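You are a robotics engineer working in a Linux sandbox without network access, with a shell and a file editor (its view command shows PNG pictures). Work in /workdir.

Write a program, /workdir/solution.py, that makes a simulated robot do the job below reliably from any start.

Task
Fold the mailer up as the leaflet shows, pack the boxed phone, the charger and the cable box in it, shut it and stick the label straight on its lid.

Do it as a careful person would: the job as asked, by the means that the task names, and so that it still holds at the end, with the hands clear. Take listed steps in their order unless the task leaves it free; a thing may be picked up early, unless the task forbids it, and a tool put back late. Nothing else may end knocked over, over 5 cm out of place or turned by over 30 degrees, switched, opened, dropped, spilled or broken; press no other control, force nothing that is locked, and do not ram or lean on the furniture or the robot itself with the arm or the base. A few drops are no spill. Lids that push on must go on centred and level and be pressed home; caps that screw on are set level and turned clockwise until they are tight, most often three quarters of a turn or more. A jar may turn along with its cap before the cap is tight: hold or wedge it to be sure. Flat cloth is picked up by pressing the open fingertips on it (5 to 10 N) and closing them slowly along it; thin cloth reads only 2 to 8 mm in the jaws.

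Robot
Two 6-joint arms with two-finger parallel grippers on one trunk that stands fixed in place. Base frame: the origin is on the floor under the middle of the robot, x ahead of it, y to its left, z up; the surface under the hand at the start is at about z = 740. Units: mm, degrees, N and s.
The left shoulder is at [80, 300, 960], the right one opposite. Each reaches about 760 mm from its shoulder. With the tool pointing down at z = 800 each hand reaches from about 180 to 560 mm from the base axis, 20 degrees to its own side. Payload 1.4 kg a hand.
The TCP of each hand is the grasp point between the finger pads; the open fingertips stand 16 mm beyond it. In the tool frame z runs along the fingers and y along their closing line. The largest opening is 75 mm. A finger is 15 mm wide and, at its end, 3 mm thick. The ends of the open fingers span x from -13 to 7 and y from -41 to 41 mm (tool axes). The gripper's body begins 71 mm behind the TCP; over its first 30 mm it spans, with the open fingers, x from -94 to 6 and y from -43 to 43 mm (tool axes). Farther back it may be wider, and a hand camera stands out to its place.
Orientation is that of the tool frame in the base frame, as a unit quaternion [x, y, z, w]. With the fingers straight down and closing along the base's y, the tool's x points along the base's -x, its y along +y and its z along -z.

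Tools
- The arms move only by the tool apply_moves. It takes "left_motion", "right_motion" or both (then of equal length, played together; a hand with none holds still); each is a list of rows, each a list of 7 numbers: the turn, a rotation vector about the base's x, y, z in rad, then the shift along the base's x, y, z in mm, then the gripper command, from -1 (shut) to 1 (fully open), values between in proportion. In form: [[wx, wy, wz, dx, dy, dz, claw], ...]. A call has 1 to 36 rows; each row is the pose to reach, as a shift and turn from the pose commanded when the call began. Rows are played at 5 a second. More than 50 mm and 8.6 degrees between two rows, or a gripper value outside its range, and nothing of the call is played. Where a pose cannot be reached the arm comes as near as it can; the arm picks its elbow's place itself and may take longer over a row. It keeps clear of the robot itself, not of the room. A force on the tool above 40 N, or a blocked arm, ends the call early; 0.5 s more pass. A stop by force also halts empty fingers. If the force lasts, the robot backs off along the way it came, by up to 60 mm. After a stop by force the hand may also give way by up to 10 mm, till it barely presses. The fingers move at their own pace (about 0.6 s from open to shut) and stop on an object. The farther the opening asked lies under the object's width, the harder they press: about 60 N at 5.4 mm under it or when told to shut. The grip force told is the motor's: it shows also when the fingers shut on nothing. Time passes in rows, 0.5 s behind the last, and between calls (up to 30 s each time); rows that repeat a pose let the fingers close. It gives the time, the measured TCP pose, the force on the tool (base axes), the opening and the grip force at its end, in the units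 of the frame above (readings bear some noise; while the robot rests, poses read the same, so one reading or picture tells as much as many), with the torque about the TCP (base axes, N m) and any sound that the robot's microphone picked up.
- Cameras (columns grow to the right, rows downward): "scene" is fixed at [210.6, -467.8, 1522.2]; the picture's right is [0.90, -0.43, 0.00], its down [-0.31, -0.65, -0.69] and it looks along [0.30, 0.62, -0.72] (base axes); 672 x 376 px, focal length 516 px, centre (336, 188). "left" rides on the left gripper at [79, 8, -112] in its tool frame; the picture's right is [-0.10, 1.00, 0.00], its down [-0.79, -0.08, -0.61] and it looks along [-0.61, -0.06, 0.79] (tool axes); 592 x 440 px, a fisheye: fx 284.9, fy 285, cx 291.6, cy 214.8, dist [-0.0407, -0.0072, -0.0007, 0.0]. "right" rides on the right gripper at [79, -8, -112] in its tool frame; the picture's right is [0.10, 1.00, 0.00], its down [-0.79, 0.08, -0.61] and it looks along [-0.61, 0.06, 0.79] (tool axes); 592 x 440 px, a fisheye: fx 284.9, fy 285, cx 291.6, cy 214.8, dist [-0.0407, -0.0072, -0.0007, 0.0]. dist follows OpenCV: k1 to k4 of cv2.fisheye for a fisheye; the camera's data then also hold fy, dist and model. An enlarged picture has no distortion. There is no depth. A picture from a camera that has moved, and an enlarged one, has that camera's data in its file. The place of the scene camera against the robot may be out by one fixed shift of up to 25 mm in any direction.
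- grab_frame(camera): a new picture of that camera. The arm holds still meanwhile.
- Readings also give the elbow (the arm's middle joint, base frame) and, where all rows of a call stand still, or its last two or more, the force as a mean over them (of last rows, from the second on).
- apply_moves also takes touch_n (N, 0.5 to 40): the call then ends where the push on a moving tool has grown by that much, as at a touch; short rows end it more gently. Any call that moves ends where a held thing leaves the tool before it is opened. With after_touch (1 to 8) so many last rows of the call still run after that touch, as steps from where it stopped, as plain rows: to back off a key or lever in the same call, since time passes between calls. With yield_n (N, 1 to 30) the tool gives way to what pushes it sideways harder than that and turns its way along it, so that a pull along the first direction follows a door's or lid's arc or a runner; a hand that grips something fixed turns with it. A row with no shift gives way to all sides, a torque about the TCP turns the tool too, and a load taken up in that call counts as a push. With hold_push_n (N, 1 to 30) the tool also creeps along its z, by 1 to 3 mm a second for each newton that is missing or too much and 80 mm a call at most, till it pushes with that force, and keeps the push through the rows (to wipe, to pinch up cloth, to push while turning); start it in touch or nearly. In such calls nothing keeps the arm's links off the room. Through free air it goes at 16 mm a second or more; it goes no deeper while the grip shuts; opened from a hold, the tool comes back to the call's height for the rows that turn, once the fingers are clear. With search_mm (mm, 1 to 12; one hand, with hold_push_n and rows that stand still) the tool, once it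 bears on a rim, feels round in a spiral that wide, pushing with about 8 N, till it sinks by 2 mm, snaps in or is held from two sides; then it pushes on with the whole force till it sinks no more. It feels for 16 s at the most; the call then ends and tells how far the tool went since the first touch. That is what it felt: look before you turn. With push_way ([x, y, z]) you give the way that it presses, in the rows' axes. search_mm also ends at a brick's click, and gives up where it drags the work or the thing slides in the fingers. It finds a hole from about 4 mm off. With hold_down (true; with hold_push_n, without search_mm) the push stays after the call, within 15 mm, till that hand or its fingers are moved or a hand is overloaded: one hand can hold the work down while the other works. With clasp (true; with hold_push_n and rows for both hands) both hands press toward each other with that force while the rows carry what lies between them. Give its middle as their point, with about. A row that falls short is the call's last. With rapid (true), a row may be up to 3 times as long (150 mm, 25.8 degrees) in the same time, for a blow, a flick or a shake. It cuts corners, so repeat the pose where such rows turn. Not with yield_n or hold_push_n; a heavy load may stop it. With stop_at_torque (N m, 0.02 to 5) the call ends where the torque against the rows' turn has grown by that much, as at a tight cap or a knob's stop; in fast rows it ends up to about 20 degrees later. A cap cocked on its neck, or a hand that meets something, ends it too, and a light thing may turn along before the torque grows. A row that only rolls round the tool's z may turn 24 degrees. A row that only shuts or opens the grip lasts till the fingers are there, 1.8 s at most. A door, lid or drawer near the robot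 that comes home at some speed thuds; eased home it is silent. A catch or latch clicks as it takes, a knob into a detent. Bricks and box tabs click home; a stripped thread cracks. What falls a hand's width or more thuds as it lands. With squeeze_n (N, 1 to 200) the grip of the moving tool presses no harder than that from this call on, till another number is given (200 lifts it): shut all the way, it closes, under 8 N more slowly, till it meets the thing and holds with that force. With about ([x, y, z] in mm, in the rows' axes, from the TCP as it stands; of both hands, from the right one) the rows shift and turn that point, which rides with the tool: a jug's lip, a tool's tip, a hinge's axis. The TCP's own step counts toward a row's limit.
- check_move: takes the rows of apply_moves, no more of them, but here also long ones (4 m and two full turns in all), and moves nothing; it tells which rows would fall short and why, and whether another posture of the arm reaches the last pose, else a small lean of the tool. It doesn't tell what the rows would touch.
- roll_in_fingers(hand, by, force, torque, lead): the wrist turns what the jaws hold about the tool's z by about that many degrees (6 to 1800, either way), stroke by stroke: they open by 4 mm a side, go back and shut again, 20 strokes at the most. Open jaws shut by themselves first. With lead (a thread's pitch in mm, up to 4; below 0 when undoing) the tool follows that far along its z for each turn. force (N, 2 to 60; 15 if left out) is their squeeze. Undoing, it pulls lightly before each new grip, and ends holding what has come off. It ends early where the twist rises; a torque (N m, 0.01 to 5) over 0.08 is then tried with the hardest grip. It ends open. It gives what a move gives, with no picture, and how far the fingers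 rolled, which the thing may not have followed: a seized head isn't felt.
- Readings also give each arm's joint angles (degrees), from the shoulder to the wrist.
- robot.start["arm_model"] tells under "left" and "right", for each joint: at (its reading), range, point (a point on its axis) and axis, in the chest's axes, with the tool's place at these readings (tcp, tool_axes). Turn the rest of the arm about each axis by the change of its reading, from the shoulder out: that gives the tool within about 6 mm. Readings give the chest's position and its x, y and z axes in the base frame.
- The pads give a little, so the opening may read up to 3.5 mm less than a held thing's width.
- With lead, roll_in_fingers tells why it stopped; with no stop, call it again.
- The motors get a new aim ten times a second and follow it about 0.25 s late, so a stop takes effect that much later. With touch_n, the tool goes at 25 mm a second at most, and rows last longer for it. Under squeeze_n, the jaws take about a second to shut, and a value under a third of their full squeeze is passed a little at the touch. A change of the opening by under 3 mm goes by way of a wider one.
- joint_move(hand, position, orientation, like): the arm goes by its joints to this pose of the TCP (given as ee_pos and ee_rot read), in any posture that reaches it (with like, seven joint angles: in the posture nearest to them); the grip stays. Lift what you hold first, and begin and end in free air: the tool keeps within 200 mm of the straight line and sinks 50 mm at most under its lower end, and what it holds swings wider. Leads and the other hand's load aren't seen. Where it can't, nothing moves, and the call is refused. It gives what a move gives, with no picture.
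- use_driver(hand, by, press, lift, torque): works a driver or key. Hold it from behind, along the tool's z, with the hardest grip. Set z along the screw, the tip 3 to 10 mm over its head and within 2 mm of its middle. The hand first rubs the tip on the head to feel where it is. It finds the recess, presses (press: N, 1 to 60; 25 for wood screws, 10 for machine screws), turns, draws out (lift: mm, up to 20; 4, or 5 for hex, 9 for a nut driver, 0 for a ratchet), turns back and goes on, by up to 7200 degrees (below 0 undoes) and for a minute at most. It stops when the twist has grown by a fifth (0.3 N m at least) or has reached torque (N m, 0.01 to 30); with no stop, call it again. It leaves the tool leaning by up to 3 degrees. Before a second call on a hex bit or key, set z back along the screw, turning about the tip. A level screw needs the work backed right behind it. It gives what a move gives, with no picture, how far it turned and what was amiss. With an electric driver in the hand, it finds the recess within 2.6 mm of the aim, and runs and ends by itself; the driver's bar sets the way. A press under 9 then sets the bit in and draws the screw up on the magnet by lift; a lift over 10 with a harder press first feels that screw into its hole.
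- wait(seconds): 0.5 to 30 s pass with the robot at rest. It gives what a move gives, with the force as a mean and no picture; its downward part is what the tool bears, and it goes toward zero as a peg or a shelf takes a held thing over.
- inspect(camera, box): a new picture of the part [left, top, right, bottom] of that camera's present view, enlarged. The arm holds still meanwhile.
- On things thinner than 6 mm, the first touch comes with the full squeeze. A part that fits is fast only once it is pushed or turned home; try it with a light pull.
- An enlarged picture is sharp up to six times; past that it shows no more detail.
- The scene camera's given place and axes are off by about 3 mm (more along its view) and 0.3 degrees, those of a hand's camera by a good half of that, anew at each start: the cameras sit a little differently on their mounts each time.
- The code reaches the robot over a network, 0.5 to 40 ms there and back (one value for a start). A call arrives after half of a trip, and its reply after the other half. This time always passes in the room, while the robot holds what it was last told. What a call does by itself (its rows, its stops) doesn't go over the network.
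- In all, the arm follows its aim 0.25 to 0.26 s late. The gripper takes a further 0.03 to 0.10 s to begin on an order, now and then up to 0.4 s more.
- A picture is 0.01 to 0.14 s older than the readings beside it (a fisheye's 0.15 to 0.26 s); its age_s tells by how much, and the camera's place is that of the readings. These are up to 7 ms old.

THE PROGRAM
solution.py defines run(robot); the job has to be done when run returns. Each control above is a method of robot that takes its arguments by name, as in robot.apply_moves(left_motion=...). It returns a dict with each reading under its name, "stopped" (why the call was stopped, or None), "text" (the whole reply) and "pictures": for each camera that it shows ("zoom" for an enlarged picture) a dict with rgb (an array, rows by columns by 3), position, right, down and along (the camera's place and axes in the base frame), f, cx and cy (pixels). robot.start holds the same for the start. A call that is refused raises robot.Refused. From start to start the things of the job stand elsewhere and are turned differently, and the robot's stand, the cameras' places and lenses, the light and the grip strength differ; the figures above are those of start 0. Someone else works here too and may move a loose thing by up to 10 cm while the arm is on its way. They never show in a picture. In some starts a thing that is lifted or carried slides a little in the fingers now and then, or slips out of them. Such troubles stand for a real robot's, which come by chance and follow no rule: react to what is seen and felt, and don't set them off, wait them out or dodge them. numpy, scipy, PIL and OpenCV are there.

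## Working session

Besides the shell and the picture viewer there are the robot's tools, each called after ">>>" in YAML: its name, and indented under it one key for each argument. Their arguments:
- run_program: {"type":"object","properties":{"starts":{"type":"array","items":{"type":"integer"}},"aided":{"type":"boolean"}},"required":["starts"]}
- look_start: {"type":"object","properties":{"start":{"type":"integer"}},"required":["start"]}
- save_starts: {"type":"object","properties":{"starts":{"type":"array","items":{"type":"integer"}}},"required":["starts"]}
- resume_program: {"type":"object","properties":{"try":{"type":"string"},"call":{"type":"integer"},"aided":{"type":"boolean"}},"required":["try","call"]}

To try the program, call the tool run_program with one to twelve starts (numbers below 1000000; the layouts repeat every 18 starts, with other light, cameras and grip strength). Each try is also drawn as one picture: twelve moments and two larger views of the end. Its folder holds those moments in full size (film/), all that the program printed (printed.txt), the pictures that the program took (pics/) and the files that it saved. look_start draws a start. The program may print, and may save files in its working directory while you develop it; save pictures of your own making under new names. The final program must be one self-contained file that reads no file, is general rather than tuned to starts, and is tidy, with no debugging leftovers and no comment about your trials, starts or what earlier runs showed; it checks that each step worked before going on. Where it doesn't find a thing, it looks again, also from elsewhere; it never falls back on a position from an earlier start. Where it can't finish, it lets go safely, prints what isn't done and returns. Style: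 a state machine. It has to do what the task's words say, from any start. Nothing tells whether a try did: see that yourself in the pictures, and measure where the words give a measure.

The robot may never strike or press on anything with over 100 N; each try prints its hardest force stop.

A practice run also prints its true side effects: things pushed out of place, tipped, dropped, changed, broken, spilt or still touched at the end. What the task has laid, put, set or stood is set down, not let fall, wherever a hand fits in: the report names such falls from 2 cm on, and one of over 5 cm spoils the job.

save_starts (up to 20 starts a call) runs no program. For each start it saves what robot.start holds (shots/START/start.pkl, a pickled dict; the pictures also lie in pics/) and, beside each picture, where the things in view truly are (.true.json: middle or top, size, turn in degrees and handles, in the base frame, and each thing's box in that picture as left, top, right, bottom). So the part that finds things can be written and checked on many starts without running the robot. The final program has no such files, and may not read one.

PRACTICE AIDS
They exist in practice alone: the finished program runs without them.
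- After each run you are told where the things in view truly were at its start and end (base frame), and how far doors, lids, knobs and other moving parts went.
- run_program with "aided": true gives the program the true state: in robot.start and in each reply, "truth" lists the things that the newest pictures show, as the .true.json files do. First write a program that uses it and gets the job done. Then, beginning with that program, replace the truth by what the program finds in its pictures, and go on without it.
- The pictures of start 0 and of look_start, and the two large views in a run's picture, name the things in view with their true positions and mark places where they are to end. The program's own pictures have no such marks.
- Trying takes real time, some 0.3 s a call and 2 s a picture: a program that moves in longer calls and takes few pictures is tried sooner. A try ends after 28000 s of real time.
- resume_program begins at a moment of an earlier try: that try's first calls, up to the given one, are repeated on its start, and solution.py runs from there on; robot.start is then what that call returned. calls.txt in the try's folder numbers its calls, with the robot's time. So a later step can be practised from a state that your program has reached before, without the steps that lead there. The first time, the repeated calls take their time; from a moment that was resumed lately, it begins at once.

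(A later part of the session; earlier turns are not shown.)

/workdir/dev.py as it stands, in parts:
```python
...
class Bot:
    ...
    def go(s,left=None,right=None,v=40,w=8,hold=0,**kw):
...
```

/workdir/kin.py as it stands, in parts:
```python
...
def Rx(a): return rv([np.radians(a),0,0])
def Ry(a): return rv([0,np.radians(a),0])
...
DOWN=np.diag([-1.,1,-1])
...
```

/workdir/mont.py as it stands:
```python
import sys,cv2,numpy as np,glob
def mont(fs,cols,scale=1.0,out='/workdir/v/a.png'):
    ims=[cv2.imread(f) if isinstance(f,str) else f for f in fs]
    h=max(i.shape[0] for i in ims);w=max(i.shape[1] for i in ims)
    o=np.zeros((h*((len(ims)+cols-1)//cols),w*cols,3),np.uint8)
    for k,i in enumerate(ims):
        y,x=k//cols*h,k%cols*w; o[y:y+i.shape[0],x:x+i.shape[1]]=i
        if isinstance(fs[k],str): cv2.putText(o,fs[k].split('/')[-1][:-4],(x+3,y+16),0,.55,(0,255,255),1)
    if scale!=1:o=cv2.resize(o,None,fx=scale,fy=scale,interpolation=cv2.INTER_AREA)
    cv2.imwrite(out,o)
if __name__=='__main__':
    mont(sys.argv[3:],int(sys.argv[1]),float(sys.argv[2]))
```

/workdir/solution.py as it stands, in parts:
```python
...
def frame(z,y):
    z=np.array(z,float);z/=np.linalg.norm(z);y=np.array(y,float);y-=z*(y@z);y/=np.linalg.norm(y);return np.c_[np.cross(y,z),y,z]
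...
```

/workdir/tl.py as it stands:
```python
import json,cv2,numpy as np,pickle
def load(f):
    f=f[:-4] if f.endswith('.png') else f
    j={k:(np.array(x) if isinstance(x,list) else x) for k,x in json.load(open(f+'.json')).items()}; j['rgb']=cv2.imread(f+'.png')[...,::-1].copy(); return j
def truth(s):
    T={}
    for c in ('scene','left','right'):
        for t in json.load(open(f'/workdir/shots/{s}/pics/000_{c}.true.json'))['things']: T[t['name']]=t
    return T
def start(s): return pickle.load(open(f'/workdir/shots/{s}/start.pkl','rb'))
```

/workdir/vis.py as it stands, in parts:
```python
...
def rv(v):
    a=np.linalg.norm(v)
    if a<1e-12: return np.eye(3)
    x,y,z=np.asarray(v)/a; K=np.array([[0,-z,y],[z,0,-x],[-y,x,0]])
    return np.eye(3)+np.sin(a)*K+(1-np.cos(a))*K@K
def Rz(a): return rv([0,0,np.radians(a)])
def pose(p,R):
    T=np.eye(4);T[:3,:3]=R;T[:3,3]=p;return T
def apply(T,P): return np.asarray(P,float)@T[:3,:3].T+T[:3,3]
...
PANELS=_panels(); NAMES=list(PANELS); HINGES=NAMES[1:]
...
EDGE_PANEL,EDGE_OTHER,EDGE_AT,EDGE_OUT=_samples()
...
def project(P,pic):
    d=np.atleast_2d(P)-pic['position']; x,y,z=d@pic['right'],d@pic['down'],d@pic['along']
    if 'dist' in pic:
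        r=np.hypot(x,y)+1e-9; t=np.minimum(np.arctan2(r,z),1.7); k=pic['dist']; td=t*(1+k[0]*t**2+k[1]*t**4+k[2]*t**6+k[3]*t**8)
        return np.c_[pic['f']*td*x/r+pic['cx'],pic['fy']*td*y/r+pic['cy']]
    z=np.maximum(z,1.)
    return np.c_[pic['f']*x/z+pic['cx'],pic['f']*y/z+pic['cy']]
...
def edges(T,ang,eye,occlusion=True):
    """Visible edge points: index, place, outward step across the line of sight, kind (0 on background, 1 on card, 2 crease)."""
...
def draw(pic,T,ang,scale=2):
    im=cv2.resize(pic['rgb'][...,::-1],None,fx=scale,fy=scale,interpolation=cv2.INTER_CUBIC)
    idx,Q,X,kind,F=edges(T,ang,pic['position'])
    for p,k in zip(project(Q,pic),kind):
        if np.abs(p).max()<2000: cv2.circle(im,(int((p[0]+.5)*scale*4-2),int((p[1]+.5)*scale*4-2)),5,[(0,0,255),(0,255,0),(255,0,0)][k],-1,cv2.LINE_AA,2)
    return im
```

View /workdir/v/a.png

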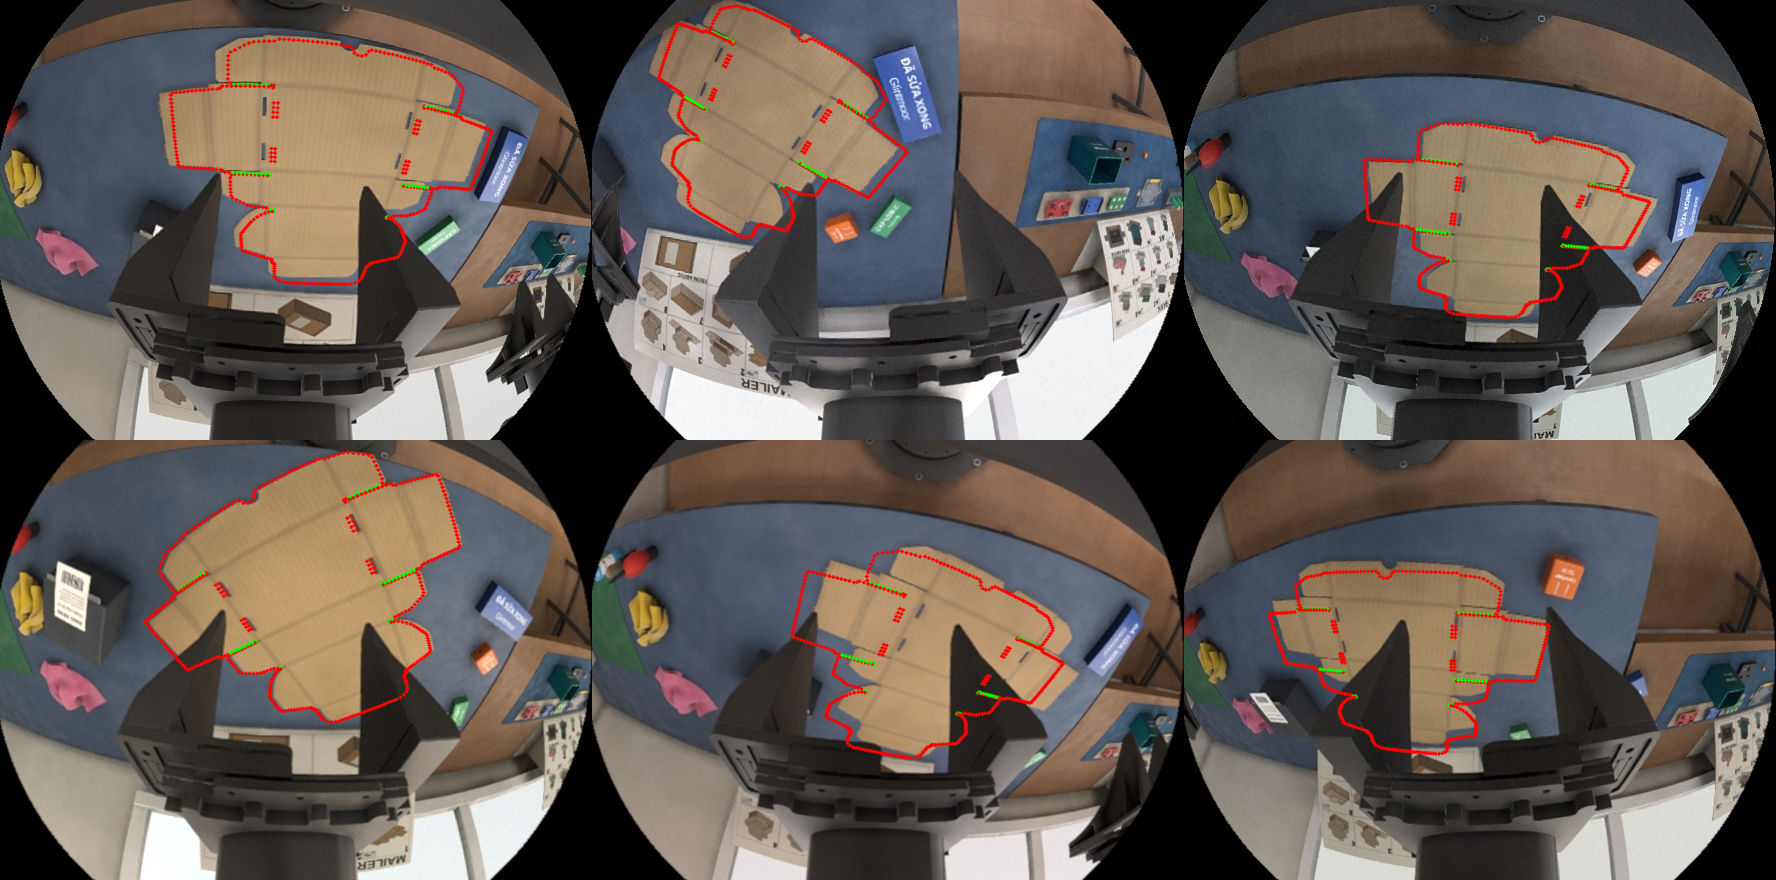

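```bash
cd /workdir; cat >> vis.py <<'E'
def moved(pic,D):
    q=dict(pic);q['position']=apply(D,pic['position'])
    for k in ('right','down','along'): q[k]=D[:3,:3]@pic[k]
    return q
def twist(x,c):
    R=rv(np.radians(x[:3]));return pose(c-R@c+x[3:6],R)
def finger_hulls(opening):
    """Convex pieces of the gripper, in the tool frame."""
    out=[]
    for s in (1,-1):
        def sec(z,x0,t): return [(x,s*(opening/2+y),z) for x in (x0,7) for y in (0,t)]
        out+=[sec(16,-5,2)+sec(-9,-28,5.5),sec(-9,-28,5.5)+sec(-40,-57,18),sec(-40,-57,18)+sec(-57,-94,26)+sec(-71,-94,26)]
    out.append([(x,y,z) for x in (-94,7) for y in (-46,46) for z in (-66,-101)])
    out.append([(x,y,z) for x in (-75,-13) for y in (-31,31) for z in (-101,-200)])
    return [np.array(h,float) for h in out]
def hand_mask(pic,hands):
    m=np.zeros(pic['rgb'].shape[:2],np.uint8)
    for T,opening in hands:
        for h in finger_hulls(opening):
            P=apply(T,h);P=np.concatenate([P[i]+(P-P[i])*f for i in range(len(P)) for f in (.25,.5,1)])
            P=P[(P-pic['position'])@pic['along']>5]
            if len(P)>3: cv2.fillConvexPoly(m,cv2.convexHull(np.clip(project(P,pic),-3000,3000).astype(np.int32)),1)
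    return cv2.dilate(m,np.ones((7,7),np.uint8))
class View:
    def __init__(s,pic,pivot,turn,shift,hands=(),D=None):
        s.raw=pic;s.pivot=np.array(pivot,float);s.sigma=np.array([turn]*3+[shift]*3,float);s.x=np.zeros(6);s.D0=np.eye(4) if D is None else D
        f=cv2.GaussianBlur(pic['rgb'].astype(np.float32),(0,0),.7);r,g,b=f[...,0],f[...,1],f[...,2];tot=r+g+b+25
        warm=(r-b)/tot;hue=(g-b)/np.maximum(r-b,4)
        card=np.clip((warm-.03)/.05,0,1)*np.clip((hue-.40)/.08,0,1)*np.clip((.95-hue)/.1,0,1)*np.clip((tot-110)/40,0,1)
        ok=1-hand_mask(pic,hands).astype(np.float32);ok[:2]=ok[-2:]=0;ok[:,:2]=ok[:,-2:]=0
        if 'dist' in pic:
            y,x=np.mgrid[:ok.shape[0],:ok.shape[1]];ok[np.hypot(x-pic['cx'],y-pic['cy'])>280]=0
        s.maps=np.dstack([np.sqrt(tot/400),(r-b)/110/np.sqrt(np.maximum(cv2.blur(tot,(9,9)),100)/400),card,ok]).astype(np.float32)
    def D(s,x=None): return twist(s.x if x is None else x,s.pivot)@s.D0
    def pic(s,x=None): return moved(s.raw,s.D(x))
    def read(s,px):
        px=px.astype(np.float32);sh=px.shape[:-1];px=px.reshape(-1,sh[-1],2)
        return cv2.remap(s.maps,px[...,0],px[...,1],cv2.INTER_LINEAR,borderValue=0).reshape(*sh,4)
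    def normals(s,Q,X):
        pic=s.pic();p=project(Q,pic);n=project(Q+X*.5,pic)-p;scale=np.linalg.norm(n,axis=1)*2+1e-9
        return p,n*2/scale[:,None],scale
    def profile(s,p,n,kind,reach):
        t=np.arange(-reach-4,reach+4.01,.5);m=s.read(p[:,None]+n[:,None]*t[None,:,None]);k=len(t)-16
        def at(d): return m[:,8+d:8+d+k]
        dl=at(-2)[...,0]-at(2)[...,0];dw=at(-2)[...,1]-at(2)[...,1];inner=at(-6)[...,2];outer=at(8)[...,2]
        ok=np.minimum(np.minimum(at(-6)[...,3],at(6)[...,3]),at(0)[...,3])>.99
        open_edge=np.maximum(dw,0)+.5*np.maximum(dl,0)+.3*np.maximum(-dl,0)*(1-outer)
        e=np.where(kind[:,None]==0,open_edge*(1-.6*outer),1.5*np.hypot(dl,.5*dw))*(.1+.9*inner)*ok
        return t[8:8+k],e,ok[:,k//2]
    def coarse(s,T,ang,span):
        idx,Q,X,kind,F=edges(T,ang,s.pic()['position']);m=kind==0;Q,X=Q[m][::2],X[m][::2]
        if len(Q)<10: return
        for step,rng in ((1.,span),(.4,1.)):
            pic=s.pic();g=np.arange(-rng,rng+.01,step);best=(-1e9,None);w=np.linalg.norm(Q-pic['position'],axis=1)[:,None]*np.radians(step)*1.2
            tries=[pic['right']*a+pic['down']*b+pic['along']*c for a in g for b in g for c in (-rng/2,0,rng/2)]
            Rs=Rot.from_rotvec(-np.radians(tries)).as_matrix();P=np.r_[Q-X*w,Q+X*w]-s.pivot
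            m=s.read(project((np.einsum('kij,nj->kni',Rs,P)+s.pivot).reshape(-1,3),pic).reshape(len(Rs),-1,2));a,b=m[:,:len(Q)],m[:,len(Q):]
            sc=((a[...,2]-b[...,2])*a[...,3]*b[...,3]).sum(1)-.02*len(Q)*(np.linalg.norm(tries,axis=1)/span)**2
            s.x[:3]+=tries[int(np.argmax(sc))]
def descendants(n): return [k for k,q in enumerate(NAMES) if q==n or (PANELS[q]['parent'] and NAMES.index(PANELS[q]['parent']) in descendants(n) if k>NAMES.index(n) else False)] if False else _DESC[n]
_DESC={n:[NAMES.index(n)] for n in NAMES}
for _n in NAMES[::-1]:
    if PANELS[_n]['parent']: _DESC[PANELS[_n]['parent']]+=_DESC[_n]
def fit(views,T,ang,free=None,loose=(0,0),reaches=(12,8,5,3,2,2)):
    """Fit the views' places, the mailer's pose (loose: sigma of its turn, shift on the table) and the free hinges (name: sigma)."""
    free=free or {};names=list(free);ang=dict(ang);a0=np.array([ang.get(n,0.) for n in names]);T0=T;y=np.zeros(6)
    nv=6*len(views);sig=np.r_[np.concatenate([v.sigma for v in views]),1e-3,1e-3,loose[0]+1e-3,loose[1]+1e-3,loose[1]+1e-3,1e-3,[free[n] for n in names]]
    for reach in reaches:
        Js,rs,ws,seen,own=[],[],[],0,[]
        for i,v in enumerate(views):
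            pic=v.pic();idx,Q,X,kind,F=edges(T,ang,pic['position'])
            if not len(Q): continue
            p,n,scale=v.normals(Q,X);t,e,ok=v.profile(p,n,kind,reach)
            peak=np.zeros_like(e,bool);peak[:,1:-1]=(e[:,1:-1]>=e[:,:-2])&(e[:,1:-1]>e[:,2:])
            sc=np.minimum(e,.5)*peak*np.exp(-.5*(t/reach*1.2)**2);j=np.clip(sc.argmax(1),1,len(t)-2);a=np.arange(len(j))
            e0,e1,e2=e[a,j-1],e[a,j],e[a,j+1];off=t[j]+.25*np.clip((e0-e2)/np.minimum(e0-2*e1+e2,-1e-6),-1,1)
            w=np.clip((sc[a,j]>0)*(e1-.03)/.15,0,1)*np.where(kind==0,1,.35)
            G=X*scale[:,None];J=np.zeros((len(Q),len(sig)))
            J[:,6*i:6*i+3]=-np.radians(np.cross(Q-v.pivot,G));J[:,6*i+3:6*i+6]=-G
            J[:,nv:nv+3]=np.radians(np.cross(Q-T0[:3,3],G));J[:,nv+3:nv+6]=G
            for k,nm in enumerate(names):
                h=PANELS[nm];m=np.isin(EDGE_PANEL[idx],_DESC[nm])
                J[m,nv+6+k]=np.radians((np.cross(F[nm][:3,:3]@h['axis'],Q[m]-apply(F[nm],h['hinge']))*G[m]).sum(1))
            Js.append(J[ok]);rs.append(off[ok]);ws.append(w[ok]);own.append(np.c_[np.full(ok.sum(),i),EDGE_PANEL[idx][ok],kind[ok]])
        J,r,w,own=map(np.concatenate,(Js,rs,ws,own));x=np.r_[np.concatenate([v.x for v in views]),y,np.array([ang.get(n,0.) for n in names])-a0];d=np.zeros(len(sig))
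        for c in (reach*.7,reach*.4,reach*.3,max(.6,reach*.2)):
            W=w/(1+((r-J@d)/c)**2)/(1.2+.3*c)**2;A=J.T@(J*W[:,None])+np.diag(sig**-2.);d=np.linalg.solve(A,J.T@(W*r)-x/sig**2)
        x=x+d;res=r-J@d
        for i,v in enumerate(views): v.x=x[6*i:6*i+6]
        y=x[nv:nv+6];T=twist(y,T0[:3,3])@T0;ang.update(zip(names,a0+x[nv+6:]))
    good=(w>.1)&(np.abs(res)<1.2);sd=np.sqrt(np.diag(np.linalg.inv(A)))
    info=dict(match=[(int(good[own[:,0]==i].sum()),int((own[:,0]==i).sum())) for i in range(len(views))],rms=float(np.sqrt(np.mean(res[good]**2))) if good.any() else 9.,sd=dict(zip(names,sd[nv+6:])),view_sd=sd[:nv].reshape(-1,6),
              panel={n:(int(good[own[:,1]==k].sum()),int((own[:,1]==k).sum())) for k,n in enumerate(NAMES)})
    return T,ang,info
CAM_IN_TOOL={'left':None}
E
sed -i '/^def descendants/d;/^CAM_IN_TOOL/d' vis.py
cat > t1.py <<'E'
from vis import *; from tl import *; from mont import mont
import time
np.set_printoptions(precision=1,suppress=True,linewidth=170)
ims=[]
for s in range(18):
  st=start(s)
  for c in ('left','right','scene'):
    t=truth(s)['mailer']; T=pose([*t['centre'][:2],741.5],Rz(t['yaw'])); p=st['pictures'][c];t0=time.time()
    if c=='scene': v=View(p,p['position'],.4,15)
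    else:
        H=pose(st[c+'_ee_pos'],Rot.from_quat(st[c+'_ee_rot']).as_matrix())
        v=View(p,H[:3,3],4,15,[(H,st[c+'_opening'])])
    v.coarse(T,{},8 if c!='scene' else 2)
    if c=='scene': v.x[3:]=np.cross(np.radians(v.x[:3]),T[:3,3]-v.pivot);v.x[:3]=0
    _,_,info=fit([v],T,{})
    if s<9:print(s,c,v.x,info['match'],round(info['rms'],2),info['view_sd'],round(time.time()-t0,2))
    if s in(0,7,3,9) and c!='scene' or s==0: ims.append(draw(v.pic(),T,{},1)//(2-v.maps[...,3:].astype(np.uint8)))
mont(ims,3,.85)
E
python3 t1.py
```

```text
0 left [-0.7 -0.5  2.   0.7 -4.  -1.1] [(278, 291)] 0.54 [[0.2 0.2 0.1 1.  0.7 1.4]] 0.17
0 right [ 1.5 -2.  -0.5 -2.8  8.3 -3.1] [(362, 370)] 0.47 [[0.2 0.1 0.1 0.6 1.  0.7]] 0.1
0 scene [-0.2  0.1  0.2  0.3  8.2  1.8] [(321, 394)] 0.44 [[0.2 0.2 0.1 3.  2.7 2.7]] 0.05
1 left [-0.3 -3.4 -2.6 -2.7 -7.7  2.8] [(321, 360)] 0.46 [[0.1 0.2 0.1 0.8 0.7 0.9]] 0.1
1 right [-2.   1.8 -0.2  2.7 -6.4 -1.2] [(262, 307)] 0.45 [[0.2 0.2 0.1 0.7 0.9 0.8]] 0.1
1 scene [-0.1  0.   0.6  9.9  4.7 13.6] [(386, 429)] 0.45 [[0.1 0.2 0.1 2.3 1.5 2.6]] 0.05
2 left [ -3.4   1.1   1.7   6.9 -12.1  -2.1] [(258, 321)] 0.42 [[0.3 0.2 0.3 3.2 1.7 4.2]] 0.1
2 right [-3.1 -1.1  3.2  6.9 -6.  -3.4] [(307, 321)] 0.48 [[0.2 0.2 0.1 0.6 0.9 1. ]] 0.09
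2 scene [-0.3 -0.1  0.   4.4  6.6 10.2] [(314, 429)] 0.45 [[0.2 0.2 0.1 4.  2.4 4.1]] 0.05
3 left [ 2.2 -1.1  2.   1.8 -1.1 -1.2] [(345, 368)] 0.48 [[0.2 0.2 0.1 1.4 1.2 1.3]] 0.1
3 right [-1.6  1.1  1.   5.7 -4.8 -2.1] [(330, 346)] 0.49 [[0.2 0.2 0.1 0.8 0.7 0.7]] 0.1
3 scene [-0.1  0.1 -0.  -9.5 -0.6 10.4] [(351, 429)] 0.41 [[0.2 0.1 0.1 2.5 1.4 3.2]] 0.05
4 left [-0.4  0.7  2.4 -0.4  1.2 -2.6] [(344, 377)] 0.45 [[0.2 0.2 0.1 1.  0.8 1.2]] 0.1
4 right [ 0.5 -1.1  3.2  1.   2.9 -0.6] [(294, 300)] 0.5 [[0.2 0.2 0.1 0.7 1.1 0.5]] 0.1
4 scene [ 0.2 -0.1  0.2  5.  -7.5  7.6] [(327, 429)] 0.45 [[0.2 0.2 0.1 2.4 1.6 3.6]] 0.05
5 left [-0.2 -2.4  6.2 -2.  -0.3  0.3] [(223, 276)] 0.43 [[0.2 0.3 0.2 2.5 2.2 3.2]] 0.1
5 right [-0.   0.  -0.5  1.2 -4.   1.4] [(355, 374)] 0.48 [[0.2 0.2 0.1 0.8 1.  0.6]] 0.1
5 scene [ 0.1  0.1  0.4  1.6 -4.1  4.8] [(369, 429)] 0.46 [[0.2 0.2 0.1 4.  3.4 3.3]] 0.05
6 left [-0.4 -0.7 -0.2  3.6 -0.5 -1.1] [(329, 349)] 0.44 [[0.2 0.2 0.1 1.1 0.8 1.5]] 0.11
6 right [-0.9 -1.7  0.2 -2.4  2.5  1.1] [(304, 326)] 0.47 [[0.2 0.2 0.1 1.3 1.1 2.2]] 0.11
6 scene [ -0.1   0.   -0.4  -1.9 -15.3   6.9] [(238, 429)] 0.33 [[0.3 0.3 0.2 5.8 4.8 5.1]] 0.05
7 left [ 0.  -0.5 -2.3 -0.1 -2.1 -0.7] [(351, 381)] 0.46 [[0.2 0.2 0.1 0.8 1.2 1.2]] 0.09
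7 right [-5.1 -1.6  1.6  6.7 -9.8 -1.1] [(269, 292)] 0.49 [[0.2 0.3 0.1 0.9 1.1 1.5]] 0.1
7 scene [ 0.1 -0.1  0.1 -6.6 -8.   5.5] [(338, 429)] 0.4 [[0.2 0.2 0.1 2.9 2.  3.6]] 0.05
8 left [-0.6  1.1  0.3 -0.3 -1.1  0.4] [(357, 386)] 0.46 [[0.2 0.2 0.1 1.  1.4 1.7]] 0.09
8 right [-0.9 -0.2 -1.9  2.2  0.2 -4.5] [(260, 281)] 0.45 [[0.2 0.3 0.1 0.8 1.4 1.4]] 0.09
8 scene [-0.  -0.2  0.1  0.4  3.2 12.6] [(407, 429)] 0.4 [[0.1 0.1 0.1 1.8 1.3 2.4]] 0.05
```

View /workdir/v/a.png

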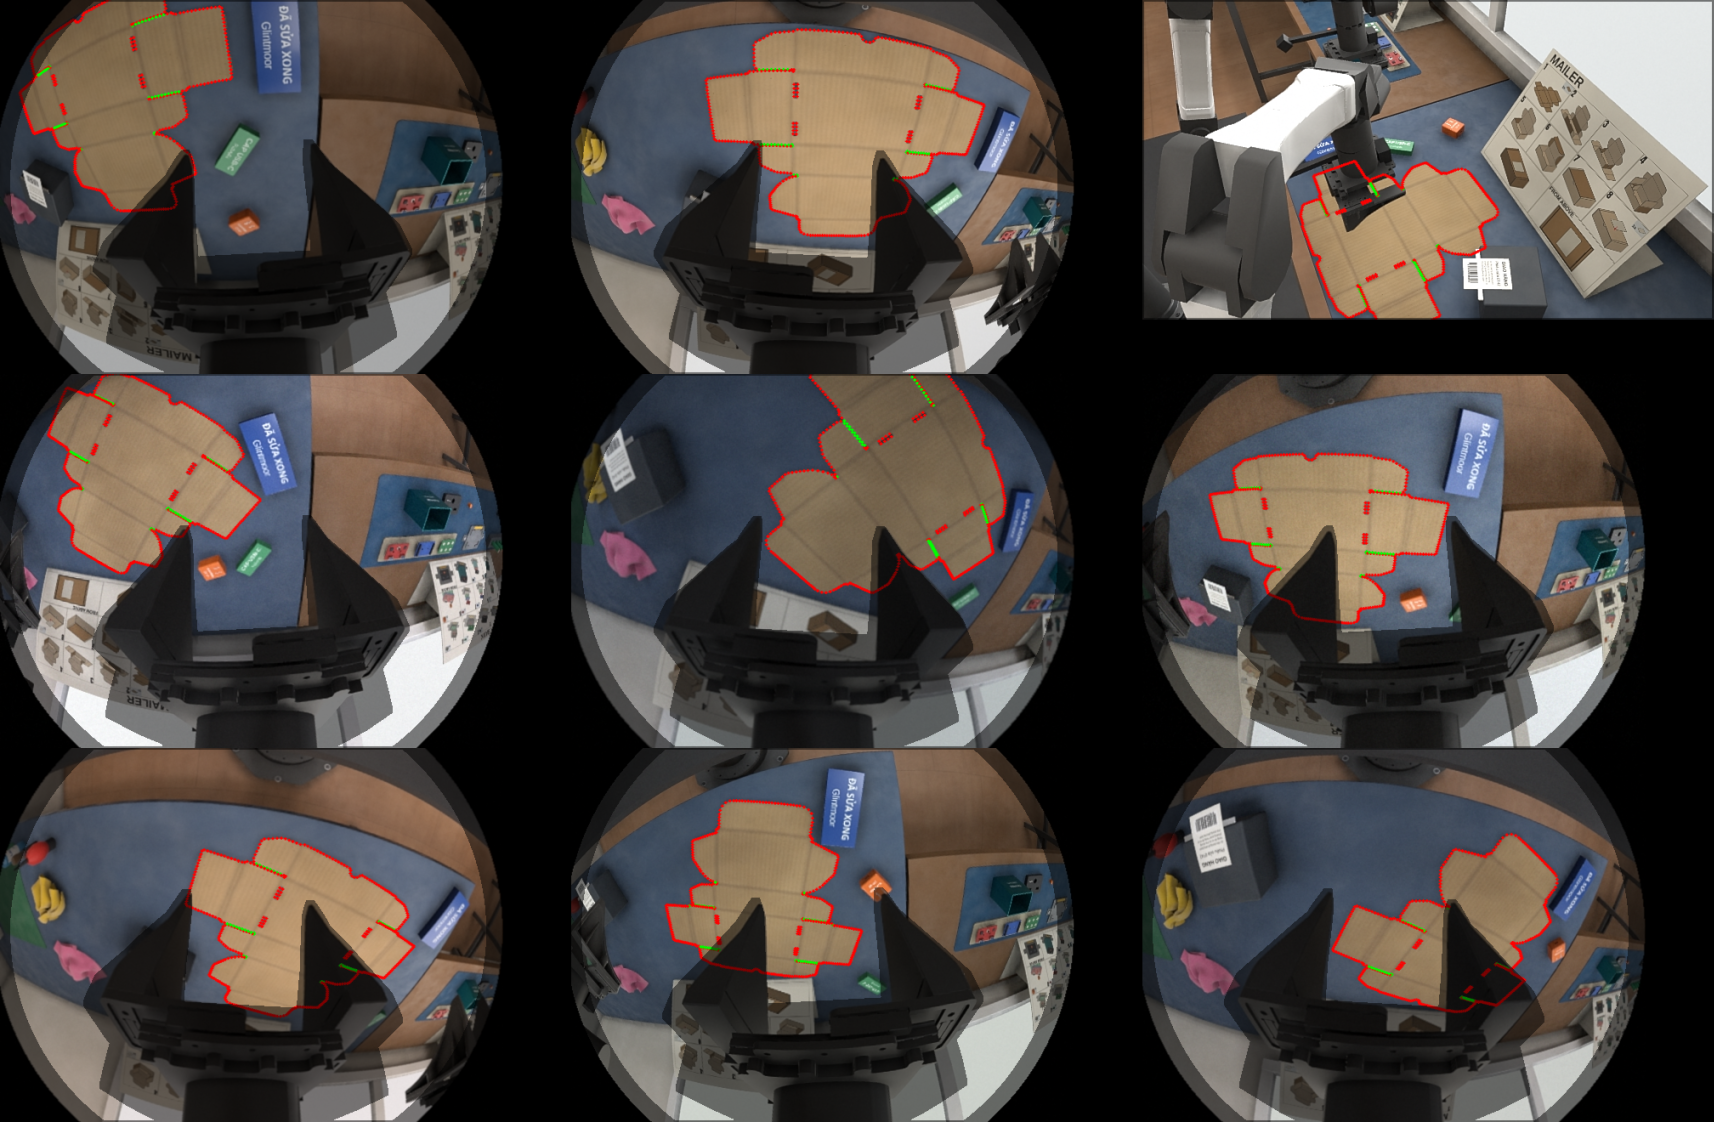

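```bash
cd /workdir
cat > solution.py <<'E'
import sys; sys.path.insert(0,'/workdir')
from dev import *
import time
def run(robot):
    b=Bot(robot); t0=time.time()
    rng=np.random.default_rng(1); D=[]
    m=b.truth['mailer']
    for h,s in (('right',-1),('left',1)):
        o='left' if h=='right' else 'right'
        b.go(**{o:[([280,-s*400,950],Rz(-s*10)@DOWN)]}) if h=='right' else b.go(**{o:[([300,-s*200,950],DOWN),([280,-s*400,950],Rz(-s*10)@DOWN)]})
        n=0
        while n<22:
            p=np.array([m['centre'][0]+rng.uniform(-60,140),m['centre'][1]+s*rng.uniform(-40,150),rng.uniform(870,930)])
            az=np.degrees(np.arctan2(p[1]-s*300,p[0]-60))
            R=Rz(az)@Ry(-rng.uniform(-5,40))@Rx(rng.uniform(-25,25))@Rz(rng.uniform(-80,80))@DOWN
            try: b.go(**{h:[(p,R,rng.choice([1,-1]))]},hold=2)
            except RuntimeError: continue
            n+=1
            for rep in range(2 if n%5==0 else 1):
                if rep: b.go(**{h:[(p+[10,20,20],Rz(8)@Rx(6)@R),(p,R)]},hold=2)
                pic=b.pic(h); D.append(dict(h=h,pic=pic,read={k:v for k,v in b.last.items() if k.startswith(h)},cmd=b.cmd[h]))
    pickle.dump((D,m,robot.start['arm_model'],robot.start['chest position']),open('cal.pkl','wb'))
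    print(time.time()-t0)
E
```

```text
(no output)
```

>>> run_program:
  starts: [7,10,15]
  aided: true

```text
start 7: the program ran to its end; ended at 133 s after 106 calls; force stops 0; side effects: none; picture: runs/005_start7/film.png
truly, at the start (base frame, mm): mailer middle [420.0, 78.0, 741.0], turned -104.0 degrees; boxed phone middle [340.0, 339.0, 750.0], turned -106.0 degrees; mailer inside top [424.0, 77.0, 743.0], turned -104.0 degrees; charger middle [632.0, 227.0, 753.0], turned 16.0 degrees; cable box middle [687.0, 337.0, 749.0], turned -115.0 degrees; label middle [510.0, -187.0, 815.0], turned -118.0 degrees; mailer right front ear middle [308.0, -15.0, 741.0], turned to -0.0 degrees (shut 90.0, open 0.0); mailer left front ear middle [367.0, 214.0, 741.0], turned to -0.0 degrees (shut 90.0, open 0.0); mailer right wall top middle [381.0, -76.0, 741.0], turned to 0.0 degrees (shut 90.0, open 0.0); mailer right outer wall middle [389.0, -44.0, 741.0], turned to -0.0 degrees (shut 90.0, open 0.0); mailer right inner wall middle [373.0, -107.0, 741.0], turned to 0.0 degrees (shut 90.0, open 0.0); mailer front wall middle [336.0, 100.0, 741.0], turned to 0.0 degrees (shut 90.0, open 0.0); mailer left outer wall middle [452.0, 200.0, 741.0], turned to -0.0 degrees (shut 90.0, open 0.0); mailer left wall top middle [460.0, 232.0, 741.0], turned to 0.0 degrees (shut 90.0, open 0.0); mailer left inner wall middle [468.0, 263.0, 741.0], turned to 0.0 degrees (shut 90.0, open 0.0); mailer right back ear middle [474.0, -58.0, 741.0], turned to 0.0 degrees (shut 90.0, open 0.0)
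truly, at the end (base frame, mm): mailer middle [420.0, 78.0, 741.0], turned -104.0 degrees; boxed phone middle [340.0, 339.0, 750.0], turned -106.0 degrees; mailer inside top [424.0, 77.0, 743.0], turned -104.0 degrees; charger middle [632.0, 227.0, 753.0], turned 16.0 degrees; cable box middle [687.0, 337.0, 749.0], turned -115.0 degrees; label middle [510.0, -187.0, 815.0], turned -118.0 degrees; mailer left back ear middle [533.0, 171.0, 741.0], turned to 0.0 degrees (shut 90.0, open 0.0); mailer left lid wing middle [615.0, 138.0, 741.0], turned to 0.0 degrees (shut 90.0, open 0.0); mailer left outer wall middle [452.0, 200.0, 741.0], turned to -0.0 degrees (shut 90.0, open 0.0); air blower middle [307.0, -448.0, 797.0], turned -90.0 degrees; mailer left wall top middle [460.0, 232.0, 741.0], turned to 0.0 degrees (shut 90.0, open 0.0); mailer back wall middle [505.0, 56.0, 741.0], turned to -0.0 degrees (shut 90.0, open 0.0); mailer left inner wall middle [468.0, 263.0, 741.0], turned to 0.0 degrees (shut 90.0, open 0.0); mailer lid middle [587.0, 35.0, 741.0], turned to -0.0 degrees (shut 90.0, open 0.0); dust brush middle [307.0, -514.0, 780.0], turned -90.0 degrees; mailer left front ear middle [367.0, 214.0, 741.0], turned to -0.0 degrees (shut 90.0, open 0.0)
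truly, parts that move: mailer right front ear turns from 90 (shut) to 0 (open) degrees: -0 at the start, -0 to -0 on the way, -0 at the end; mailer left front ear turns from 90 (shut) to 0 (open) degrees: -0 at the start, -0 to -0 on the way, -0 at the end; mailer right wall top turns from 90 (shut) to 0 (open) degrees: 0 at the start, 0 to 0 on the way, 0 at the end; mailer right outer wall turns from 90 (shut) to 0 (open) degrees: -0 at the start, -0 to -0 on the way, -0 at the end; mailer right inner wall turns from 90 (shut) to 0 (open) degrees: 0 at the start, 0 to 0 on the way, 0 at the end; mailer front wall turns from 90 (shut) to 0 (open) degrees: 0 at the start, 0 to 0 on the way, 0 at the end; mailer left outer wall turns from 90 (shut) to 0 (open) degrees: -0 at the start, -0 to -0 on the way, -0 at the end; mailer left wall top turns from 90 (shut) to 0 (open) degrees: 0 at the start, 0 to 0 on the way, 0 at the end
302.06902408599854

start 10: the program ran to its end; ended at 136 s after 106 calls; force stops 0; side effects: none; picture: runs/005_start10/film.png
truly, at the start (base frame, mm): mailer middle [359.0, -2.0, 741.0], turned -91.0 degrees; boxed phone middle [293.0, 288.0, 750.0], turned -84.0 degrees; mailer inside top [363.0, -2.0, 743.0], turned -91.0 degrees; charger middle [450.0, 286.0, 753.0], turned 91.0 degrees; cable box middle [505.0, 185.0, 749.0], turned 11.0 degrees; label middle [465.0, -295.0, 815.0], turned -103.0 degrees; mailer right outer wall middle [357.0, -128.0, 741.0], turned to -0.0 degrees (shut 90.0, open 0.0); mailer left inner wall middle [363.0, 190.0, 741.0], turned to 0.0 degrees (shut 90.0, open 0.0); mailer right front ear middle [272.0, -118.0, 741.0], turned to -0.0 degrees (shut 90.0, open 0.0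); mailer right wall top middle [357.0, -160.0, 741.0], turned to 0.0 degrees (shut 90.0, open 0.0); mailer left wall top middle [362.0, 157.0, 741.0], turned to 0.0 degrees (shut 90.0, open 0.0); mailer front wall middle [273.0, 0.0, 741.0], turned to 0.0 degrees (shut 90.0, open 0.0); mailer right inner wall middle [356.0, -193.0, 741.0], turned to 0.0 degrees (shut 90.0, open 0.0); mailer left outer wall middle [362.0, 124.0, 741.0], turned to -0.0 degrees (shut 90.0, open 0.0); mailer left front ear middle [276.0, 118.0, 741.0], turned to -0.0 degrees (shut 90.0, open 0.0); mailer right back ear middle [443.0, -121.0, 741.0], turned to 0.0 degrees (shut 90.0, open 0.0)
truly, at the end (base frame, mm): mailer middle [359.0, -2.0, 741.0], turned -91.0 degrees; boxed phone middle [293.0, 288.0, 750.0], turned -84.0 degrees; mailer inside top [363.0, -2.0, 743.0], turned -91.0 degrees; charger middle [450.0, 286.0, 753.0], turned 91.0 degrees; cable box middle [505.0, 185.0, 749.0], turned 11.0 degrees; label middle [465.0, -295.0, 815.0], turned -103.0 degrees; mailer back wall middle [447.0, -3.0, 741.0], turned to -0.0 degrees (shut 90.0, open 0.0); mailer lid middle [532.0, -5.0, 741.0], turned to -0.0 degrees (shut 90.0, open 0.0); air blower middle [257.0, -448.0, 797.0], turned -90.0 degrees; mailer left back ear middle [447.0, 115.0, 741.0], turned to 0.0 degrees (shut 90.0, open 0.0); mailer left lid wing middle [535.0, 102.0, 741.0], turned to 0.0 degrees (shut 90.0, open 0.0); mailer right back ear middle [443.0, -121.0, 741.0], turned to 0.0 degrees (shut 90.0, open 0.0); mailer right lid wing middle [531.0, -111.0, 741.0], turned to 0.0 degrees (shut 90.0, open 0.0); dust brush middle [257.0, -514.0, 780.0], turned -90.0 degrees; mailer left outer wall middle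 [362.0, 124.0, 741.0], turned to -0.0 degrees (shut 90.0, open 0.0); mailer tuck flap middle [614.0, -6.0, 741.0], turned to -0.0 degrees (shut 90.0, open 0.0)
truly, parts that move: mailer right outer wall turns from 90 (shut) to 0 (open) degrees: -0 at the start, -0 to -0 on the way, -0 at the end; mailer left inner wall turns from 90 (shut) to 0 (open) degrees: 0 at the start, 0 to 0 on the way, 0 at the end; mailer right front ear turns from 90 (shut) to 0 (open) degrees: -0 at the start, -0 to -0 on the way, -0 at the end; mailer right wall top turns from 90 (shut) to 0 (open) degrees: 0 at the start, 0 to 0 on the way, 0 at the end; mailer left wall top turns from 90 (shut) to 0 (open) degrees: 0 at the start, 0 to 0 on the way, 0 at the end; mailer front wall turns from 90 (shut) to 0 (open) degrees: 0 at the start, 0 to 0 on the way, 0 at the end; mailer right inner wall turns from 90 (shut) to 0 (open) degrees: 0 at the start, 0 to 0 on the way, 0 at the end; mailer left outer wall turns from 90 (shut) to 0 (open) degrees: -0 at the start, -0 to -0 on the way, -0 at the end
307.1103022098541

start 15: the program crashed; ended at 100 s after 76 calls; force stops 0; side effects: none; picture: runs/005_start15/film.png
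truly, at the start (base frame, mm): mailer middle [368.0, -25.0, 741.0], turned -97.0 degrees; boxed phone middle [305.0, 248.0, 750.0], turned 85.0 degrees; mailer inside top [372.0, -25.0, 743.0], turned -97.0 degrees; charger middle [595.0, 156.0, 753.0], turned 7.0 degrees; cable box middle [524.0, 247.0, 749.0], turned 107.0 degrees; label middle [393.0, -336.0, 815.0], turned -78.0 degrees; mailer right front ear middle [269.0, -132.0, 741.0], turned to -0.0 degrees (shut 90.0, open 0.0); mailer right outer wall middle [353.0, -150.0, 741.0], turned to -0.0 degrees (shut 90.0, open 0.0); mailer front wall middle [282.0, -14.0, 741.0], turned to 0.0 degrees (shut 90.0, open 0.0); mailer right wall top middle [349.0, -182.0, 741.0], turned to 0.0 degrees (shut 90.0, open 0.0); mailer left front ear middle [297.0, 103.0, 741.0], turned to -0.0 degrees (shut 90.0, open 0.0); mailer right inner wall middle [345.0, -214.0, 741.0], turned to 0.0 degrees (shut 90.0, open 0.0); mailer right back ear middle [439.0, -153.0, 741.0], turned to 0.0 degrees (shut 90.0, open 0.0); mailer left wall top middle [387.0, 133.0, 741.0], turned to 0.0 degrees (shut 90.0, open 0.0); mailer back wall middle [455.0, -35.0, 741.0], turned to -0.0 degrees (shut 90.0, open 0.0); mailer left inner wall middle [391.0, 165.0, 741.0], turned to 0.0 degrees (shut 90.0, open 0.0)
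truly, at the end (base frame, mm): mailer middle [368.0, -25.0, 741.0], turned -97.0 degrees; boxed phone middle [305.0, 248.0, 750.0], turned 85.0 degrees; mailer inside top [372.0, -25.0, 743.0], turned -97.0 degrees; charger middle [595.0, 156.0, 753.0], turned 7.0 degrees; cable box middle [524.0, 247.0, 749.0], turned 107.0 degrees; label middle [393.0, -336.0, 815.0], turned -78.0 degrees; mailer back wall middle [455.0, -35.0, 741.0], turned to -0.0 degrees (shut 90.0, open 0.0); air blower middle [257.0, -498.0, 797.0], turned -90.0 degrees; mailer right outer wall middle [353.0, -150.0, 741.0], turned to -0.0 degrees (shut 90.0, open 0.0); mailer front wall middle [282.0, -14.0, 741.0], turned to 0.0 degrees (shut 90.0, open 0.0); mailer right back ear middle [439.0, -153.0, 741.0], turned to 0.0 degrees (shut 90.0, open 0.0); mailer right wall top middle [349.0, -182.0, 741.0], turned to 0.0 degrees (shut 90.0, open 0.0); mailer right front ear middle [269.0, -132.0, 741.0], turned to -0.0 degrees (shut 90.0, open 0.0); mailer left outer wall middle [383.0, 100.0, 741.0], turned to -0.0 degrees (shut 90.0, open 0.0); mailer left back ear middle [467.0, 82.0, 741.0], turned to 0.0 degrees (shut 90.0, open 0.0); mailer lid middle [539.0, -46.0, 741.0], turned to -0.0 degrees (shut 90.0, open 0.0)
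truly, parts that move: mailer right front ear turns from 90 (shut) to 0 (open) degrees: -0 at the start, -0 to -0 on the way, -0 at the end; mailer right outer wall turns from 90 (shut) to 0 (open) degrees: -0 at the start, -0 to -0 on the way, -0 at the end; mailer front wall turns from 90 (shut) to 0 (open) degrees: 0 at the start, 0 to 0 on the way, 0 at the end; mailer right wall top turns from 90 (shut) to 0 (open) degrees: 0 at the start, 0 to 0 on the way, 0 at the end; mailer left front ear turns from 90 (shut) to 0 (open) degrees: -0 at the start, -0 to -0 on the way, -0 at the end; mailer right inner wall turns from 90 (shut) to 0 (open) degrees: 0 at the start, 0 to 0 on the way, 0 at the end; mailer right back ear turns from 90 (shut) to 0 (open) degrees: 0 at the start, 0 to 0 on the way, 0 at the end; mailer left wall top turns from 90 (shut) to 0 (open) degrees: 0 at the start, 0 to 0 on the way, 0 at the end
Traceback (most recent call last):
  File "solution.py", line 20, in run
    if rep: b.go(**{h:[(p+[10,20,20],Rz(8)@Rx(6)@R),(p,R)]},hold=2)
            ~~~~^^^^^^^^^^^^^^^^^^^^^^^^^^^^^^^^^^^^^^^^^^^^^^^^^^^
  File "/workdir/dev.py", line 38, in go
    if e>1: raise RuntimeError(f'unreachable {h} {p} {q} {e}')
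            ^^^^^^^^^^^^^^^^^^^^^^^^^^^^^^^^^^^^^^^^^^^^^^^^^^
RuntimeError: unreachable left [390.1 -27.2 926. ] [ 44.7  62.4  20.9  88.   82.5 -28.8] 30.969833648453456
```

```bash
cd /workdir; ls runs runs/*start7; find . -name cal.pkl
```

```text
runs:
002_start0
003_start0
004_start0
005_start10
005_start15
005_start7

runs/005_start7:
cal.pkl
calls.txt
film
film.png
pics
printed.txt
solution.py
./runs/005_start7/cal.pkl
./runs/005_start10/cal.pkl
```

```bash
cd /workdir
cat > t2.py <<'E'
from vis import *; from tl import *; from kin import Arm,J
np.set_printoptions(precision=2,suppress=True,linewidth=170)
out={}
for s in (7,10):
    D,m,am,ch=pickle.load(open(f'runs/005_start{s}/cal.pkl','rb'))
    T=pose([*m['centre'][:2],741.5],Rz(m['yaw']))
    for d in D:
        c=d['h'];r=d['read'];p=d['pic']
        H=pose(r[c+'_ee_pos'],Rot.from_quat(r[c+'_ee_rot']).as_matrix())
        v=View(p,H[:3,3],4,15,[(H,r[c+'_opening'])]); v.coarse(T,{},8); _,_,info=fit([v],T,{})
        q=np.array(r[c+'_joint angles'])[J]
        a=Arm(dict(arm_model=am,**{'chest position':ch}),c); pp,RR=a.fk(q)
        qc,_=a.ik(*d['cmd'],q)
        out.setdefault((s,c),[]).append(dict(q=q,qc=qc,H=H,x=v.x.copy(),sd=info['view_sd'][0],match=info['match'][0],arm=a,pic=p,op=r[c+'_opening'],T=T))
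        if s==7 and c=='right': print(q.round(0),'|',v.x.round(1),info['match'],'| q-qc',(q-qc).round(1),'fk',(pp-H[:3,3]).round(1))
pickle.dump(out,open('cal_fit.pkl','wb'))
E
python3 t2.py
```

```text
[ 34.  23. 105.  15. 101.  15.] | [-4.7  1.1 -0.9 -2.6 -6.9 -6.4] [(271, 277)] | q-qc [ 0.4 -1.2 -0.3  0.8 -0.4  0.5] fk [ 0.2 -0.1 -0.1]
[36. 34. 87. 29. 87. 24.] | [-5.1 -0.6 -0.5  4.4 -9.8 -6.3] [(296, 301)] | q-qc [-0.3 -1.4  1.5 -1.   0.4 -0.7] fk [ 0.4 -0.1  0. ]
[ 35.  45.  67.  29.  65. -39.] | [ -4.6   0.2  -1.4   2.9  -6.3 -10. ] [(209, 218)] | q-qc [ 0.4 -1.7  1.5 -1.4  0.7  0.7] fk [0.2 0.3 0.3]
[36. 39. 86. 17. 86. 56.] | [ -5.1   0.   -0.5   1.9  -7.6 -12.3] [(218, 218)] | q-qc [-0.4  1.8 -0.8 -0.3 -0.5 -1. ] fk [ 0.7 -0.3  0.1]
[ 53.  26.  90.  44. 105. -44.] | [ -4.8  -1.3  -0.1   7.8 -10.2   1.2] [(314, 327)] | q-qc [-0.3  1.4 -0.6  0.1 -0.9  0.4] fk [-0.2  0.3  0.1]
[ 53.  25.  91.  43. 105. -46.] | [-5.  -1.4  0.6  8.4 -9.9  2.1] [(322, 331)] | q-qc [-0.3 -0.5 -0.3 -1.1 -0.8 -0.7] fk [-0.1  0.4 -0.6]
[ 35.  28.  95.  24.  82. -46.] | [ -5.3  -0.1  -0.6   4.4 -10.1  -4.3] [(313, 328)] | q-qc [ 0.1 -1.2 -0.4  0.5  0.7 -0.4] fk [ 0.3 -0.   0.3]
[ 36.  44.  64.  73.  73. -59.] | [-4.7 -1.1  1.2 10.8 -9.2  0.9] [(309, 321)] | q-qc [-0.3 -1.4  1.5 -1.   0.4  0.7] fk [0.  0.7 0. ]
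[ 43.  46.  64.  45.  79. -54.] | [ -5.1  -0.4  -0.    5.  -12.5  -4.6] [(246, 255)] | q-qc [-0.3 -1.2 -1.1  0.9 -0.4 -0.5] fk [ 0.4 -0.2  0.4]
[35. 44. 71. 40. 62. 44.] | [ -5.4  -0.4   0.7   0.   -6.5 -13.2] [(290, 301)] | q-qc [ 0.5  1.8 -1.   0.9  0.8 -0.7] fk [-0.4  0.5  0.1]
[ 46.  33.  87.  51. 100. -23.] | [ -5.   -0.5   0.6   6.5 -11.2   3. ] [(268, 274)] | q-qc [-0.4  1.7 -1.   0.8 -0.9  0.6] fk [ 0.1  0.4 -0.2]
[ 46.  31.  87.  50. 100. -24.] | [ -5.   -0.9   1.1   8.  -10.5   2.9] [(273, 281)] | q-qc [-0.4 -0.  -0.7 -0.4 -0.7 -0.6] fk [ 0.4 -0.  -0.3]
[43. 48. 60. 64. 94. 59.] | [-5.4 -1.1  1.9  2.5 -8.6 -1.8] [(323, 336)] | q-qc [ 0.4 -1.4  1.2 -0.7  0.6 -1. ] fk [-0.  -0.1  0. ]
[ 32.  44.  63.  62.  71. -25.] | [-5.2 -0.1  0.3  3.2 -8.4 -4. ] [(315, 322)] | q-qc [ 0.2  0.8  1.7 -1.2  0.5  0.7] fk [ 0.  -0.  -0.2]
[ 54.  34.  78.  44. 110.  24.] | [ -5.2  -1.2   1.1   3.8 -11.   -3.7] [(303, 315)] | q-qc [-0.1 -0.1  1.5 -0.9 -1.1 -0.9] fk [-0.   0.4  0.1]
[ 34.  36.  76.  46.  73. -38.] | [-5.1 -0.3 -0.5  4.7 -8.9 -4.2] [(310, 318)] | q-qc [ 0.2 -1.4  1.7 -1.1  0.7  0.8] fk [0.2 0.3 0.3]
[ 38.  27.  87.  38.  74. -43.] | [ -4.7  -0.1  -0.3   6.2 -10.3  -5.7] [(300, 310)] | q-qc [-0.1  1.  -0.7  0.9 -0.3  0.5] fk [ 0.1  0.1 -0.5]
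[ 38.  27.  87.  37.  74. -44.] | [ -4.9   0.    0.    5.5 -11.2  -6.9] [(302, 312)] | q-qc [-0.4  0.9  0.1  0.2 -0.5 -0.5] fk [-0.1 -0.  -0.1]
[40. 48. 51. 73. 76. -9.] | [ -5.   -1.1   1.2   6.8 -11.7  -1.9] [(311, 315)] | q-qc [-0.4 -1.5  1.8 -1.3  0.3 -0.5] fk [ 0.2 -0.  -0.1]
[ 42.  68.  26.  56. 112. -29.] | [ -5.7   1.3  -0.3  -6.6 -14.4  -9.1] [(184, 188)] | q-qc [-0.5 -1.3  1.5  0.8 -0.9  0.6] fk [0.  0.2 0. ]
[ 53.  28. 101.  20. 100. -68.] | [-1.9 -3.6 -0.7 21.1  4.8 19.9] [(290, 297)] | q-qc [-0.3  1.5 -0.9  0.5  0.5  0.6] fk [ 0.3 -0.4 -0. ]
[29. 70. 16. 70. 97. 19.] | [ -6.1   1.8   0.7 -13.  -10.1 -16.4] [(179, 181)] | q-qc [ 0.1 -0.8  2.1 -1.2  0.6 -0.6] fk [ 0.3 -0.2 -0.5]
[42. 47. 53. 74. 78.  4.] | [ -5.3  -1.1   0.9   6.1 -11.1  -3.2] [(306, 313)] | q-qc [-0.2  2.  -1.1 -0.3  0.9  0.6] fk [ 0.4 -0.2 -0.3]
[42. 47. 53. 75. 76.  3.] | [ -5.3  -0.6   1.5   4.6 -12.1  -3.1] [(313, 318)] | q-qc [-0.1  1.6 -0.7  0.4 -0.5 -0.7] fk [ 0.3  0.5 -0.1]
[24. 44. 76. 58. 65. 24.] | [-5.3  0.4  1.9 -0.5 -6.8 -4.5] [(296, 308)] | q-qc [ 0.2  1.8 -0.7  0.4  0.9 -0.7] fk [ 0.2  0.4 -0.2]
[23. 48. 55. 67. 75. 66.] | [-4.8  0.5  1.6 -1.9 -1.3 -4.5] [(262, 280)] | q-qc [ 0.2 -1.3  0.8 -0.7 -0.7 -0.7] fk [-0.   0.3 -0.5]
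```

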